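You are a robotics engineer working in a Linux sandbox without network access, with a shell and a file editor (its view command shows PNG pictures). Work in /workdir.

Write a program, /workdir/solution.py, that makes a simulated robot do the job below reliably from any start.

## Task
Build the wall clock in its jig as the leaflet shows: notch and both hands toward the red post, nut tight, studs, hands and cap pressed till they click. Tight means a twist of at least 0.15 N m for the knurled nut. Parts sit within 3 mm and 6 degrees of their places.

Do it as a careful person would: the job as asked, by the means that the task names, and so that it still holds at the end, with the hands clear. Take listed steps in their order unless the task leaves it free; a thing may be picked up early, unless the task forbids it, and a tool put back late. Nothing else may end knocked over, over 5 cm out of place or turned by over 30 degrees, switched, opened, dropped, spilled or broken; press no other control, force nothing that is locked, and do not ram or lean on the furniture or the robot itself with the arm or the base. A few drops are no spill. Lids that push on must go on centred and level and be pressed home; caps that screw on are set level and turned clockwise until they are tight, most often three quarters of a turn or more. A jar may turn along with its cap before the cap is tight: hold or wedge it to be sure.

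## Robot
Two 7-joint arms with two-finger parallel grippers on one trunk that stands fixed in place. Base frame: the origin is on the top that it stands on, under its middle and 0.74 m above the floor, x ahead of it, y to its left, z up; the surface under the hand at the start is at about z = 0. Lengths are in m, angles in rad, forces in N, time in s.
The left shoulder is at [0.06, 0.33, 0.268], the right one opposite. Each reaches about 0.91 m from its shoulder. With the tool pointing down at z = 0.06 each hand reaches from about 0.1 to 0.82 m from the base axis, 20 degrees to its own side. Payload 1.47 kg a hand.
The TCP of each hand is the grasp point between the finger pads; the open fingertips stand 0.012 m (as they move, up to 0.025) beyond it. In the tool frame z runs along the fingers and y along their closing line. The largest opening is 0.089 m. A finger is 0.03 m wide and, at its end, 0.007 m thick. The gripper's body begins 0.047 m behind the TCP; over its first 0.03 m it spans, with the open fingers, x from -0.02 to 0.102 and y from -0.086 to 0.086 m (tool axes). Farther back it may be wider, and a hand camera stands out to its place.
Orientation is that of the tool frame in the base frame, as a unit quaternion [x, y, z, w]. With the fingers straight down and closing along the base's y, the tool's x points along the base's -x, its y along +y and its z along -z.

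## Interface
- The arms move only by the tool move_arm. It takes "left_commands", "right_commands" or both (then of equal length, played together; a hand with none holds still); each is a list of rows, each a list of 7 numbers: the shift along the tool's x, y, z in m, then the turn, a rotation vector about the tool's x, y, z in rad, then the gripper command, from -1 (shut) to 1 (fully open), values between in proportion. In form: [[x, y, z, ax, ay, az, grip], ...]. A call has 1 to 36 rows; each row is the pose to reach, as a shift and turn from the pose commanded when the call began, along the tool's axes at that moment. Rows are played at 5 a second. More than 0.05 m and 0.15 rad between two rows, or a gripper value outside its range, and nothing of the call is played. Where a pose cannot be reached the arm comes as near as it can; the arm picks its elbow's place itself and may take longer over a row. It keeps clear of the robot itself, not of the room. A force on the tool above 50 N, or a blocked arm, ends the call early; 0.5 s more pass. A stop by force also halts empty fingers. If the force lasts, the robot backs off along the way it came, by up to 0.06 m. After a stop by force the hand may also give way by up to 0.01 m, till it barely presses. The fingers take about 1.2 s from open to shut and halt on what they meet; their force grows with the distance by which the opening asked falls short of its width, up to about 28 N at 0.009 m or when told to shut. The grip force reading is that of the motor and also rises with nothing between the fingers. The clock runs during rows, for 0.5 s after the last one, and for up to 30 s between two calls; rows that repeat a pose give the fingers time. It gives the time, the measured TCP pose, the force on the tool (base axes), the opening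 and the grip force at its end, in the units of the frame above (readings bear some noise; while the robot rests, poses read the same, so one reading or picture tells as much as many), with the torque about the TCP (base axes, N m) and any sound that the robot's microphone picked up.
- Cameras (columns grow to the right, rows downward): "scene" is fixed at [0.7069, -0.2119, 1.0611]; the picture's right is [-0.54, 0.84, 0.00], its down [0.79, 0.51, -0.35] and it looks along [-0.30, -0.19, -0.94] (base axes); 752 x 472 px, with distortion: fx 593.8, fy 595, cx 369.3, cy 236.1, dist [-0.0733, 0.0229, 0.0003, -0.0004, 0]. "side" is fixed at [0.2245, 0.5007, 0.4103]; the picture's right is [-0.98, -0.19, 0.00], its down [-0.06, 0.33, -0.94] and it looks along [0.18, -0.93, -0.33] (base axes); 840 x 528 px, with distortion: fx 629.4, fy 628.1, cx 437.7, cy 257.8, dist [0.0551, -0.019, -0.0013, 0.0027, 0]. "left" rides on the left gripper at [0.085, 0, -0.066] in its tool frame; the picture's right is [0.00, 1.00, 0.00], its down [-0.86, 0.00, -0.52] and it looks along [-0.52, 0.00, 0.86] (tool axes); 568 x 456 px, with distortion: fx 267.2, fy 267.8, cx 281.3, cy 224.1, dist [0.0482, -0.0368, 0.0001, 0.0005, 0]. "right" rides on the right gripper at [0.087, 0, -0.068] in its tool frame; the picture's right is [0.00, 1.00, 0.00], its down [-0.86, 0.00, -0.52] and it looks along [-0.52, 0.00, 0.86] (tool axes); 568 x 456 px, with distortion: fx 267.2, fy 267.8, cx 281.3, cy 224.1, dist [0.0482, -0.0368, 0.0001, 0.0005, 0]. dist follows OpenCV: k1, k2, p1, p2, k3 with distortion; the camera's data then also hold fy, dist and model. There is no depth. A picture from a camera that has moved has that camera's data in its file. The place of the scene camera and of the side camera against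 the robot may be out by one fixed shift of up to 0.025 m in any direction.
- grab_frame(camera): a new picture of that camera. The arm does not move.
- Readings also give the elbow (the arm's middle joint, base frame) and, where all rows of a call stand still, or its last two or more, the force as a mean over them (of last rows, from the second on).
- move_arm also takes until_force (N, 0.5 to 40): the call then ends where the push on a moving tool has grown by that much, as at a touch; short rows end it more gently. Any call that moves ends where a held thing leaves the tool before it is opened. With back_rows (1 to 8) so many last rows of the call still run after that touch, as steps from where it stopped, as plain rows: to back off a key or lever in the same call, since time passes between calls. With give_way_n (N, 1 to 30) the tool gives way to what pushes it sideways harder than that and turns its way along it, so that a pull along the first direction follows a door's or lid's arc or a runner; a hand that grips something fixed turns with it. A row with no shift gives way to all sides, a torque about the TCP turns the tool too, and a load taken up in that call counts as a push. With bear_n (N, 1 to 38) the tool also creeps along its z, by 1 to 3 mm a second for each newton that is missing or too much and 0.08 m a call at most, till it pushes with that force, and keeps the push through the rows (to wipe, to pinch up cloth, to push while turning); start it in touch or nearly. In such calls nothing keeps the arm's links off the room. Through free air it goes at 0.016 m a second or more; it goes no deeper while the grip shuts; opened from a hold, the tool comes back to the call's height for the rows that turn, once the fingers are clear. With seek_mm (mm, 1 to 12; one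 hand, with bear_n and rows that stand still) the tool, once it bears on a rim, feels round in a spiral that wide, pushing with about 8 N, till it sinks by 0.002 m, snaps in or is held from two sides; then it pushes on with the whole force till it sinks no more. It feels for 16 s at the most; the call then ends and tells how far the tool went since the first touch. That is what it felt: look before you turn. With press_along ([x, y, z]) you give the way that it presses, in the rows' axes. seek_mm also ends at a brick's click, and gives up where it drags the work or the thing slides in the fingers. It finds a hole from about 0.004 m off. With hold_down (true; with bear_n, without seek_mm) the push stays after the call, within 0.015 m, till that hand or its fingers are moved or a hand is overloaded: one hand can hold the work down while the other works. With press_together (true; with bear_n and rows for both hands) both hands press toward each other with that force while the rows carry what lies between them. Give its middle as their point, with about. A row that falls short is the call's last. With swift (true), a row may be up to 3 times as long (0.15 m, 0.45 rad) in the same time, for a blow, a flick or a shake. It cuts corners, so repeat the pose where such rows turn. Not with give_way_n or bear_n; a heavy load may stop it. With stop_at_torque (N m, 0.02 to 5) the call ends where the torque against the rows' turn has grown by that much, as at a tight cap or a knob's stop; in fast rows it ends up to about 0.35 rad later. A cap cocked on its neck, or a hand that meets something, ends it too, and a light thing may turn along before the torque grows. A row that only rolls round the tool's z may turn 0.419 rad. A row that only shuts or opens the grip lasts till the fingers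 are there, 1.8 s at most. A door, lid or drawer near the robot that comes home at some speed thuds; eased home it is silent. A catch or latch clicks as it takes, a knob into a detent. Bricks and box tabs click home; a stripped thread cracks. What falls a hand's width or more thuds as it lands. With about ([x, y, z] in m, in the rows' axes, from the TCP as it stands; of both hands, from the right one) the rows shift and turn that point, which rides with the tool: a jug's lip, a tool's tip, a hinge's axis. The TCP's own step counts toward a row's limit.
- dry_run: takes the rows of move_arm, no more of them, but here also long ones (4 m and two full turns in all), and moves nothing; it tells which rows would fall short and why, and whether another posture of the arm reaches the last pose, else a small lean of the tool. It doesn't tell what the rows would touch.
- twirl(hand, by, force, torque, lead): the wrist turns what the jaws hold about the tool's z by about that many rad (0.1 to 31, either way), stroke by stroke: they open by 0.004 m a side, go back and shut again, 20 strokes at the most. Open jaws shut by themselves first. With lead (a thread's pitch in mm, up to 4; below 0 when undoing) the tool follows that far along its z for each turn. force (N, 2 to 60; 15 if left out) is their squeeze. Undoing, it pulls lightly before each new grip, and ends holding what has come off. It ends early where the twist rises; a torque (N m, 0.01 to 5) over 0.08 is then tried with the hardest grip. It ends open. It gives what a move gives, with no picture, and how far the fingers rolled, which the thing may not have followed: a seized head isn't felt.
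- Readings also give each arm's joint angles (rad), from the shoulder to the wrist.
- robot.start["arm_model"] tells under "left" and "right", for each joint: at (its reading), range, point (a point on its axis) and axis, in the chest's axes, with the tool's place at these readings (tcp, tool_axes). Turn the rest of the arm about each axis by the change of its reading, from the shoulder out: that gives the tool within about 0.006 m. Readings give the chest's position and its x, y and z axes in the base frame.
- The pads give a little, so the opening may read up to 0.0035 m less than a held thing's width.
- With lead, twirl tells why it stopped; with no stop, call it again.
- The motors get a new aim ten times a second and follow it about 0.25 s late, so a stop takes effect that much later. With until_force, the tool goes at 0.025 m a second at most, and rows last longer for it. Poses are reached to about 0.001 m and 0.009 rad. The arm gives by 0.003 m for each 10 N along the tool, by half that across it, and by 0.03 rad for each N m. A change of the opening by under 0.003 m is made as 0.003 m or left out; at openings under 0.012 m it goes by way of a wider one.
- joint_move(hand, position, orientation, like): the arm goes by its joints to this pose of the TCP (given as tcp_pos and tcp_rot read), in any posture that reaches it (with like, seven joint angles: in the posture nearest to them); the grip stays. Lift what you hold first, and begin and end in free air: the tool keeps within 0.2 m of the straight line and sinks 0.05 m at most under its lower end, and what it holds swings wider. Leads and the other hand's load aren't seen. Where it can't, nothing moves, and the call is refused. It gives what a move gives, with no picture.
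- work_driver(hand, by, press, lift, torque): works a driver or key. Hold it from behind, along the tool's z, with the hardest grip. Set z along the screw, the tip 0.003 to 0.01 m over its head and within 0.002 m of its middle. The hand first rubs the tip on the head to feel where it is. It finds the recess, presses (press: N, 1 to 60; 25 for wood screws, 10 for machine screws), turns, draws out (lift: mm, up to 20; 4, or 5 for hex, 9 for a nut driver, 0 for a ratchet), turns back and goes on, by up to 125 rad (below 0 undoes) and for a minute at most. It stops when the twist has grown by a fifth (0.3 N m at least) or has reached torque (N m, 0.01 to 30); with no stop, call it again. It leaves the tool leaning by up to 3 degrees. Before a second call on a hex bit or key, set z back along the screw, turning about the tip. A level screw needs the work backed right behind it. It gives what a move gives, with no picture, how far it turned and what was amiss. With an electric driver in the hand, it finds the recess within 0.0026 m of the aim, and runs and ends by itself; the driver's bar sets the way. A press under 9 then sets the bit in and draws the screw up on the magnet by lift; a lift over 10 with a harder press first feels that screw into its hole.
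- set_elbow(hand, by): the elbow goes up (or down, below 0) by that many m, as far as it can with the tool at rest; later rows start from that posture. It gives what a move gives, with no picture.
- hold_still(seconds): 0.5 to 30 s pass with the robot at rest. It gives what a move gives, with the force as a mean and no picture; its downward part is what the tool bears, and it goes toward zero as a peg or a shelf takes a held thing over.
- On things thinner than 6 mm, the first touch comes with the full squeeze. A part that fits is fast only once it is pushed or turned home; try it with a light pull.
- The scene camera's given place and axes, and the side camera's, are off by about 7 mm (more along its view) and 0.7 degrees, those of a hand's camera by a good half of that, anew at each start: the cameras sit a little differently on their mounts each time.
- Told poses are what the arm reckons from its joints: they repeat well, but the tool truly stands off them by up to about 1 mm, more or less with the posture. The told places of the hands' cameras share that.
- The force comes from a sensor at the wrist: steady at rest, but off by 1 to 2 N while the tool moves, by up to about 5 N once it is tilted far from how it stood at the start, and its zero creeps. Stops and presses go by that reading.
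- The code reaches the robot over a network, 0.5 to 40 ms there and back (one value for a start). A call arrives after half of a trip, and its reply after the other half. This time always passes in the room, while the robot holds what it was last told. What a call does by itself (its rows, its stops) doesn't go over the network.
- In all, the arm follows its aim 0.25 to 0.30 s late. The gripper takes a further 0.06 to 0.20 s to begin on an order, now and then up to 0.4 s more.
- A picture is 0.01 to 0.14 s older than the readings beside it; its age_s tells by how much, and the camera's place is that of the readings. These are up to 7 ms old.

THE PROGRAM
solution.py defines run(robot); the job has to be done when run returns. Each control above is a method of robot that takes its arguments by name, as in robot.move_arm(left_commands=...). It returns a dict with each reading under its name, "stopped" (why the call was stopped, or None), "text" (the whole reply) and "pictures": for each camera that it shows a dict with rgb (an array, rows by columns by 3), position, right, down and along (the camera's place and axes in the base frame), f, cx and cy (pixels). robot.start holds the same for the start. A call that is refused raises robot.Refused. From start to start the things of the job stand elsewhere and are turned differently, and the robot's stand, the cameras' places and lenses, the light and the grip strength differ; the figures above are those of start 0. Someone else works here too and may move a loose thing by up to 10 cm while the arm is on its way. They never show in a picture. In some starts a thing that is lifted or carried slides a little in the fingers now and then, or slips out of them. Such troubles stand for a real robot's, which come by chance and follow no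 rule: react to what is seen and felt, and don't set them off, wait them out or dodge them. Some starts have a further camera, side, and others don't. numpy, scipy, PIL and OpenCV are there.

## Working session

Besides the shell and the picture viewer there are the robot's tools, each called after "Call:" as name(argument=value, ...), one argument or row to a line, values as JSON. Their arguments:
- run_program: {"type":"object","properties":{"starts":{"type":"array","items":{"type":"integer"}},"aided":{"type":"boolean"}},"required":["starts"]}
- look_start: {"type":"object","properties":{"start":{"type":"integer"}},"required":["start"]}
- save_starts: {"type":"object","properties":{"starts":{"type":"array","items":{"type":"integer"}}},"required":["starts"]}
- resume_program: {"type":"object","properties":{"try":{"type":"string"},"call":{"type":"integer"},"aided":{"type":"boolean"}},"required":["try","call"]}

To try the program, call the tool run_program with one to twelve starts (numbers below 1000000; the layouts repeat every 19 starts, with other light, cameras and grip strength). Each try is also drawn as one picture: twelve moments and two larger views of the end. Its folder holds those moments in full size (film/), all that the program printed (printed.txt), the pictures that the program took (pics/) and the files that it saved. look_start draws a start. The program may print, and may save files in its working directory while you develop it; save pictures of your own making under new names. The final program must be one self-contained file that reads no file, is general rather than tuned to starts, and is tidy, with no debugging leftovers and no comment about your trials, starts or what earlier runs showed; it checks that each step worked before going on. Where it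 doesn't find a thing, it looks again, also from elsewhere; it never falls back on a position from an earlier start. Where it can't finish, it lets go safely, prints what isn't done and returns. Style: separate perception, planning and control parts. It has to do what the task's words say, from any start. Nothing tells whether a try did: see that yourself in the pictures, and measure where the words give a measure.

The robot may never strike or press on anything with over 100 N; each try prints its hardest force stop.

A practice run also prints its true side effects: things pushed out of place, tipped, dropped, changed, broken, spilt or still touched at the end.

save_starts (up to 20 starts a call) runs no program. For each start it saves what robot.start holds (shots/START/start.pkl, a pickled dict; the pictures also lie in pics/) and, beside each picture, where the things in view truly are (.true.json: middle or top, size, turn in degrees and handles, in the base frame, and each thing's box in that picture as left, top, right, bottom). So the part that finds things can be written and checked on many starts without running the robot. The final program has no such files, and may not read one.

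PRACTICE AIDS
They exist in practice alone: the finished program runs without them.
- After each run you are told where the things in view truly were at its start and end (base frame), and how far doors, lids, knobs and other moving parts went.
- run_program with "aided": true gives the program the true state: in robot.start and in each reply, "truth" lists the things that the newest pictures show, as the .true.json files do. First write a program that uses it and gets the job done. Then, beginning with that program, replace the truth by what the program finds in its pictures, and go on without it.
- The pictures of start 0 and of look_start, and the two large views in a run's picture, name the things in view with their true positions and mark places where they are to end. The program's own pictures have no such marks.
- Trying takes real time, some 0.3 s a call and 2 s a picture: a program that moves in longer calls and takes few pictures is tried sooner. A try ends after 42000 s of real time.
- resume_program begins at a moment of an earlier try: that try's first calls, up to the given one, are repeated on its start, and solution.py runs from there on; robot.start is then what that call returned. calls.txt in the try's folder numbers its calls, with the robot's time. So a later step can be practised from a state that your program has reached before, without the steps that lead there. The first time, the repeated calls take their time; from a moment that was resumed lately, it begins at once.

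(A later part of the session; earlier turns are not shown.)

```bash
cd /workdir && ls -la src dev && wc -l src/*.py && ls runs
```

```text
dev:
total 244
drwxr-xr-x 2 agent agent  4096 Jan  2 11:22 .
drwxr-xr-x 9 agent agent  4096 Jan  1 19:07 ..
-rw-r--r-- 1 agent agent   278 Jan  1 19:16 B0.pkl
-rw-r--r-- 1 agent agent  3857 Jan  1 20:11 aid.py
-rw-r--r-- 1 agent agent  5514 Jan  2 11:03 aid2.py
-rw-r--r-- 1 agent agent   516 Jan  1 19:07 build.py
-rw-r--r-- 1 agent agent  2450 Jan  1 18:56 cam.py
-rw-r--r-- 1 agent agent  7799 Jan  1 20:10 dv.py
-rw-r--r-- 1 agent agent   802 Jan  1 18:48 e1.py
-rw-r--r-- 1 agent agent  2597 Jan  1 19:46 e10.py
-rw-r--r-- 1 agent agent  3156 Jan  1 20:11 e11.py
-rw-r--r-- 1 agent agent  3588 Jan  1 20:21 e12.py
-rw-r--r-- 1 agent agent  3019 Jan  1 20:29 e13.py
-rw-r--r-- 1 agent agent  1236 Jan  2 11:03 e14.py
-rw-r--r-- 1 agent agent   264 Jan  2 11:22 e15.py
-rw-r--r-- 1 agent agent  1321 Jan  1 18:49 e2.py
-rw-r--r-- 1 agent agent  1926 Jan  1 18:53 e3.py
-rw-r--r-- 1 agent agent  1469 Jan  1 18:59 e4.py
-rw-r--r-- 1 agent agent  2588 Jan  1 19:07 e5.py
-rw-r--r-- 1 agent agent  1036 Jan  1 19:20 e6.py
-rw-r--r-- 1 agent agent  1638 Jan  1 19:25 e7.py
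-rw-r--r-- 1 agent agent  3015 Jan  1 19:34 e8.py
-rw-r--r-- 1 agent agent  1175 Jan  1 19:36 e9.py
-rw-r--r-- 1 agent agent   576 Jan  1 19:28 fake.py
-rw-r--r-- 1 agent agent  2494 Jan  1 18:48 lib0.py
-rw-r--r-- 1 agent agent   572 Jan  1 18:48 mont.py
-rw-r--r-- 1 agent agent   793 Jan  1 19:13 mounts.pkl
-rw-r--r-- 1 agent agent   827 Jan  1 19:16 mounts2.pkl
-rw-r--r-- 1 agent agent   967 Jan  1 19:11 pk.py
-rw-r--r-- 1 agent agent 72780 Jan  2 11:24 sol.py
-rw-r--r-- 1 agent agent   848 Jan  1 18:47 summ.py
-rw-r--r-- 1 agent agent  1124 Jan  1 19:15 t1.py
-rw-r--r-- 1 agent agent   764 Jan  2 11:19 t10.py
-rw-r--r-- 1 agent agent  2315 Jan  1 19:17 t2.py
-rw-r--r-- 1 agent agent   475 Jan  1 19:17 t3.py
-rw-r--r-- 1 agent agent  1194 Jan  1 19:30 t4.py
-rw-r--r-- 1 agent agent   992 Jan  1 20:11 t5.py
-rw-r--r-- 1 agent agent   641 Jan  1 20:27 t6.py
-rw-r--r-- 1 agent agent   924 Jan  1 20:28 t7.py
-rw-r--r-- 1 agent agent   795 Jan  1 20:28 t8.py
-rw-r--r-- 1 agent agent   290 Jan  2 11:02 t9.py
-rw-r--r-- 1 agent agent   514 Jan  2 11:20 truth.py

src:
total 100
drwxr-xr-x 2 agent agent  4096 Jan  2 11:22 .
drwxr-xr-x 9 agent agent  4096 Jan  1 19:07 ..
-rw-r--r-- 1 agent agent  6265 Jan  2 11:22 00_head.py
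-rw-r--r-- 1 agent agent  6291 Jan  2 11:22 10_models.py
-rw-r--r-- 1 agent agent 16603 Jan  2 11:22 20_perception.py
-rw-r--r-- 1 agent agent  6432 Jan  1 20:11 22_silhouettes.py
-rw-r--r-- 1 agent agent  5189 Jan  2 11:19 24_search.py
-rw-r--r-- 1 agent agent 10667 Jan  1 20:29 30_planning.py
-rw-r--r-- 1 agent agent  3472 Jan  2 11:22 32_bench.py
-rw-r--r-- 1 agent agent  8088 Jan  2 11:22 40_control.py
-rw-r--r-- 1 agent agent  2954 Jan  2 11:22 45_rig.py
-rw-r--r-- 1 agent agent  5949 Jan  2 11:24 50_job.py
-rw-r--r-- 1 agent agent   870 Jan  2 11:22 60_debug.py
  176 src/00_head.py
  124 src/10_models.py
  309 src/20_perception.py
  125 src/22_silhouettes.py
   79 src/24_search.py
  187 src/30_planning.py
   73 src/32_bench.py
  162 src/40_control.py
   58 src/45_rig.py
  102 src/50_job.py
   10 src/60_debug.py
 1405 total
002_start0
003_start0
004_start0
005_start0
007_start0
007_start13
008_start0
009_start0
010_start0
011_start0
012_start0
013_start0
014_start0
015_start0
016_start0
017_start0
018_start0
019_start0
020_start0
021_start17
021_start4
022_start1
022_start10
022_start13
022_start14
022_start15
022_start18
022_start2
022_start25
022_start7
022_start8
```

```bash
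cd /workdir && cat src/00_head.py src/10_models.py
```

```text
"""Builds the wall clock in its jig with the arm that stands nearer to it.

The file has five parts: geometry and the kit's dimensions, perception, planning, control and the job itself.
Lengths are in metres, angles in radians, forces in newtons. A pose is a 4 x 4 matrix in the base frame.
"""
import copy
import itertools
from dataclasses import dataclass
from functools import cached_property

import cv2
import numpy as np
from scipy import ndimage
from scipy.optimize import least_squares
from scipy.spatial.transform import Rotation
import pickle, time, traceback  #DBG
np.set_printoptions(precision=4, suppress=True, linewidth=250)  #DBG
_LOG = {'file': None, 'n': 0, 't0': time.time(), 't': 0, 'calls': 0}  #DBG
def log(*a):  #DBG
    if _LOG['file'] is None: _LOG['file'] = open('log.txt', 'w', buffering=1)  #DBG
    print('[%d %.0f %.0f]' % (_LOG['calls'], _LOG['t'], time.time() - _LOG['t0']), *a, file=_LOG['file'])  #DBG
def _watch(limit):  #DBG
    import threading, os, ctypes  #DBG
    main = threading.get_ident()  #DBG
    def bark():  #DBG
        time.sleep(limit); log('WATCHDOG'); ctypes.pythonapi.PyThreadState_SetAsyncExc(ctypes.c_ulong(main), ctypes.py_object(KeyboardInterrupt)); time.sleep(60); os._exit(3)  #DBG
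    threading.Thread(target=bark, daemon=True).start()  #DBG
def mm(v): return np.round(np.asarray(v, float) * 1e3, 2)  #DBG

# ======================================================================================================================
# Geometry
# ======================================================================================================================

X, Y, Z = np.eye(3)


class Trouble(Exception):
    """A step could not be done."""


def unit(vector):
    vector = np.asarray(vector, float)
    return vector / np.linalg.norm(vector, axis=-1, keepdims=True)


def wrap(angle):
    return (angle + np.pi) % (2 * np.pi) - np.pi


def make_pose(position=(0, 0, 0), turn=None):
    """The pose with this position and this turn, given as a matrix or as a rotation vector."""
    pose = np.eye(4)
    pose[:3, 3] = position
    if turn is not None:
        turn = np.asarray(turn, float)
        pose[:3, :3] = turn if turn.ndim == 2 else cv2.Rodrigues(turn)[0]
    return pose


def flat_pose(x, y, yaw=0.0, z=0.0):
    return make_pose((x, y, z), yaw * Z)


def inverse(pose):
    return make_pose(-pose[:3, :3].T @ pose[:3, 3], pose[:3, :3].T)


def place(pose, points):
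    """Points given in the frame of a pose, expressed in the frame that the pose is given in."""
    return np.asarray(points, float) @ pose[:3, :3].T + pose[:3, 3]


def shifted(pose, shift):
    return make_pose(shift) @ pose


def turned(pose, point, turn):
    """The pose turned by a rotation vector about a point."""
    point = np.asarray(point, float)
    return make_pose(point, turn) @ make_pose(-point) @ pose


def turn_of(pose):
    return Rotation.from_matrix(pose[..., :3, :3]).as_rotvec()


def yaw_of(pose):
    return np.arctan2(pose[1, 0], pose[0, 0])


def heading(yaw):
    return np.array([np.cos(yaw), np.sin(yaw), 0.0])


def hand_down(position, yaw, lean=0.0):
    """A tool pose with the fingers down and the camera on the side `yaw`; with `lean` the wrist goes that way too."""
    return flat_pose(*position[:2], yaw, position[2]) @ make_pose(turn=lean * Y) @ make_pose(turn=np.pi * X)


@dataclass
class Box:
    pose: np.ndarray
    half: np.ndarray

    @classmethod
    def spanning(cls, frame, low, high):
        low, high = np.array(low, float), np.array(high, float)
        return cls(frame @ make_pose((low + high) / 2), (high - low) / 2)

    def distance(self, points):
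        over = np.abs((points - self.pose[:3, 3]) @ self.pose[:3, :3]) - self.half
        return np.linalg.norm(np.maximum(over, 0), axis=-1) + np.minimum(over.max(-1), 0)

    def crossing(self, start, ways, margin):
        """Where the lines start + t * way enter and leave the solid, grown by the margin."""
        start, ways = (start - self.pose[:3, 3]) @ self.pose[:3, :3], ways @ self.pose[:3, :3] + 1e-12
        ends = np.stack([(side * (self.half + margin) - start) / ways for side in (-1, 1)])
        return ends.min(0).max(-1), ends.max(0).min(-1)


@dataclass
class Column:
    """An upright cylinder."""
    centre: np.ndarray
    radius: float
    low: float
    high: float

    def distance(self, points):
        side = np.hypot(points[..., 0] - self.centre[0], points[..., 1] - self.centre[1]) - self.radius
        ends = np.maximum(self.low - points[..., 2], points[..., 2] - self.high)
        return np.hypot(np.maximum(side, 0), np.maximum(ends, 0)) + np.minimum(np.maximum(side, ends), 0)

    def crossing(self, start, ways, margin):
        enter, leave = round_crossing(start[:2] - self.centre[:2], ways[..., :2], self.radius + margin)
        ends = np.stack([(height - start[2]) / (ways[..., 2] + 1e-12) for height in (self.low - margin, self.high + margin)])
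        return np.maximum(enter, ends.min(0)), np.minimum(leave, ends.max(0))


@dataclass
class Ball:
    centre: np.ndarray
    radius: float

    def distance(self, points):
        return np.linalg.norm(points - self.centre, axis=-1) - self.radius

    def crossing(self, start, ways, margin):
        return round_crossing(start - self.centre, ways, self.radius + margin)


def round_crossing(start, ways, radius):
    """Where lines enter and leave a circle or sphere about the origin; they leave first if they miss it."""
    square = (ways * ways).sum(-1) + 1e-18
    nearest = -(ways @ start) / square
    excess = nearest ** 2 - (start @ start - radius ** 2) / square
    half = np.sign(excess) * np.sqrt(np.abs(excess))
    return nearest - half, nearest + half


def hidden(solids, eye, points, margin):
    """Which points have a solid, grown by the margin, between them and the eye."""
    blocked = np.zeros(np.shape(points)[:-1], bool)
    for solid in solids:
        enter, leave = solid.crossing(eye, points - eye, margin)
        blocked |= (enter < leave) & (enter < 1) & (enter > 0)
    return blocked


def distance_to(solids, points):
    nearest = np.full(np.shape(points)[:-1], np.inf)
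    for solid in solids:
        nearest = np.minimum(nearest, solid.distance(points))
    return nearest


# ----------------------------------------------------------------------------------------------------------------------
# Dimensions. The jig's frame lies on the table under the shaft, with x toward the red post.
# ----------------------------------------------------------------------------------------------------------------------

PLATE_LOW, PLATE_HIGH = (-0.07, -0.07, 0.0), (0.115, 0.07, 0.01)
POSTS = [(x, y) for x in (-0.055, 0.055) for y in (-0.055, 0.055)]
POST_RADIUS, POST_TOP = 0.0059, 0.0663
RED_POST, RED_POST_RADIUS, RED_POST_TOP = (0.098, 0.0), 0.0039, 0.08
HOUSING_HALF, POCKET_HALF, HOUSING_TOP = 0.0358, 0.0288, 0.057
MOVEMENT_HALF, MOVEMENT_TOP = 0.028, 0.061
SHAFT_STEPS = [(0.004, 0.085), (0.0027, 0.093), (0.0018, 0.1), (0.0012, 0.105)]  # radius and top of each step
THREAD_TOP, SHAFT_TIP = SHAFT_STEPS[0][1], SHAFT_STEPS[-1][1]

BOARD_HALF, BOARD_TOP, RIDGE_TOP = (0.08, 0.125), 0.014, 0.022
BOARD_HOLES = [(-0.058, y) for y in (0.052, 0.0, -0.052, -0.104)]
RIDGES = [((0.052, y), 0.003) for y in (0.102, 0.058, -0.01, -0.052)]  # middle and half width; all are 0.036 long
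RIDGES += [((-0.005, y), 0.005) for y in (0.1, 0.048)] + [((-0.005, y), 0.003) for y in (-0.063, -0.103)]

FACE_RADIUS, FACE_THICKNESS, FACE_HOLE = 0.1, 0.006, 0.0046
NOTCH_ROOT, NOTCH_HALF_WIDTH = 0.093, 0.005
STUD_HOLES = [0.08 * heading(quarter * np.pi / 2) for quarter in range(4)]
STAND_RADIUS, STAND_TOP = 0.045, 0.04

LEAFLET_HALF_WIDTH, LEAFLET_TOP, LEAFLET_SLOPE = 0.21, 0.265, 0.62  # its frame lies under its lower edge


@dataclass(frozen=True)
class Part:
    """A part that goes on the shaft. Its frame lies in its underside, at the hole, with x toward its long end."""
    name: str
    radius: float
    hole: float
    height: float
    seat: float  # height of its underside in the finished clock
    slot: tuple = None  # x, y and yaw on the parts board
    blade: tuple = ()  # half of the outline of its long end


HANGER = Part("hanger", 0.01, 0.0043, 0.002, 0.061, (-0.005, -0.062, -np.pi / 2),
              ((-0.01, 0.004), (-0.004, 0.01), (0.046, 0.01), (0.052, 0.004)))
RUBBER = Part("rubber washer", 0.0105, 0.0044, 0.003, 0.063, (-0.005, 0.1, 0.0))
BRASS = Part("brass washer", 0.01, 0.0043, 0.002, 0.072, (-0.005, 0.048, 0.0))
NUT = Part("nut", 0.0125, 0.004, 0.009, 0.074)
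HOUR = Part("hour hand", 0.007, 0.0026, 0.007, 0.086, (0.052, 0.09, -np.pi / 2),
            ((-0.015, 0.0043), (0.004, 0.003), (0.036, 0.0055), (0.051, 0.0)))
MINUTE = Part("minute hand", 0.007, 0.00175, 0.007, 0.093, (0.052, -0.02, -np.pi / 2),
              ((-0.015, 0.0043), (0.004, 0.003), (0.05, 0.004), (0.071, 0.0)))
CAP = Part("cap", 0.0065, 0.0, 0.011, 0.1)
FACE_SEAT = 0.066


@dataclass(frozen=True)
class Body:
    """A small turned part that lies about loose: convex pieces, each given as rings of radius and height."""
    name: str
    pieces: tuple
    brass: bool = True

    def rings(self, piece):
        angles = np.arange(24) * np.pi / 12
        return np.array([(radius * np.cos(angle), radius * np.sin(angle), z) for radius, z in piece for angle in angles])

    def underside(self, pose):
        return min(place(pose, self.rings(piece))[:, 2].min() for piece in self.pieces)

    @property
    def middle(self):
        return np.mean([z for _, z in self.pieces[0]]) * Z

    @property
    def reach(self):
        return max(np.hypot(radius, z - self.middle[2]) for piece in self.pieces for radius, z in piece)


STUD_RADIUS, STUD_HEAD, STUD_PIN = 0.006, 0.01, 0.006
STUD_BODY = Body("stud", (((0.006, 0.0), (0.006, 0.0088), (0.0048, 0.01), (0.005, 0.0012)),
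                          ((0.0024, 0.0), (0.0024, -0.0046), (0.0013, -0.006))))
NUT_BODY = Body("nut", (((0.0125, 0.0), (0.0125, 0.009)),))
CAP_BODY = Body("cap", (((0.0065, 0.0), (0.0065, 0.009), (0.0045, 0.011), (0.005, 0.002)),), brass=False)

CAMERA_PLACE, CAMERA_SLANT = (0.086, 0.0, -0.067), 0.543  # in the tool frame; it looks past the fingertips
FULL_OPENING = 0.089
FINGER_HALF_WIDTH = 0.015


def fingertip(opening):
    """How far the fingertips stand beyond the TCP."""
    return float(np.interp(opening, [0, 0.008, 0.025, 0.04, 0.06, 0.089], [0.0244, 0.025, 0.0252, 0.0241, 0.021, 0.0124]))


def gripper_balls(opening):
    """Spheres that fill the gripper, in the tool frame; those of the fingers come first."""
    tip, half = fingertip(opening), opening / 2
    rows = []
    for side, (back, radius) in itertools.product((-1, 1), ((0.003, 0.0035), (0.009, 0.0035), (0.018, 0.006),
                                                           (0.027, 0.006), (0.036, 0.006), (0.045, 0.008))):
        rows += [(x, side * (half + radius), tip - back, radius)
                 for x in np.linspace(-1, 1, 6 if radius < 0.005 else 4) * (FINGER_HALF_WIDTH - 0.85 * radius)]
    joint, knuckle = np.array([half + 0.01, tip - 0.055]), np.array([0.043 + 0.362 * opening, -0.043 - 0.36 * opening])
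    for side, x, share in itertools.product((-1, 1), (-0.006, 0.006), np.linspace(0, 1, 4)):
        y, z = joint + share * (knuckle - joint)
        rows.append((x, side * y, z, 0.01))
    rows += [(x, y, -0.063, 0.013) for x in (-0.01, 0.01) for y in (-0.036, -0.012, 0.012, 0.036)]
    rows += [(0, y, z, 0.028) for y in (-0.021, 0.021) for z in (-0.085, -0.11, -0.135)]
    rows += [(-0.043, y, z, 0.012) for y in (-0.007, 0.007) for z in (-0.093, -0.117)]
    rows += [(0.087, 0, -0.087, 0.023), (0.058, 0, -0.112, 0.012)]
    rows += [(0, 0, z, 0.04) for z in (-0.17, -0.21, -0.25)]
    return np.array(rows)


def jig_solids(jig):
    return [Box.spanning(jig, PLATE_LOW, PLATE_HIGH),
            Box.spanning(jig, (-HOUSING_HALF, -HOUSING_HALF, 0), (HOUSING_HALF, HOUSING_HALF, HOUSING_TOP)),
            Box.spanning(jig, (-MOVEMENT_HALF, -MOVEMENT_HALF, 0), (MOVEMENT_HALF, MOVEMENT_HALF, MOVEMENT_TOP)),
            Column(jig[:2, 3], 0.004, 0, SHAFT_TIP),
            Column(place(jig, (*RED_POST, 0)), RED_POST_RADIUS, 0, RED_POST_TOP),
            *[Column(place(jig, (*post, 0)), POST_RADIUS, 0, POST_TOP) for post in POSTS]]


def board_solids(board):
    return [Box.spanning(board, (-BOARD_HALF[0], -BOARD_HALF[1], 0), (*BOARD_HALF, BOARD_TOP)),
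            *[Box.spanning(board, (x - 0.018, y - half, 0), (x + 0.018, y + half, RIDGE_TOP)) for (x, y), half in RIDGES]]
```

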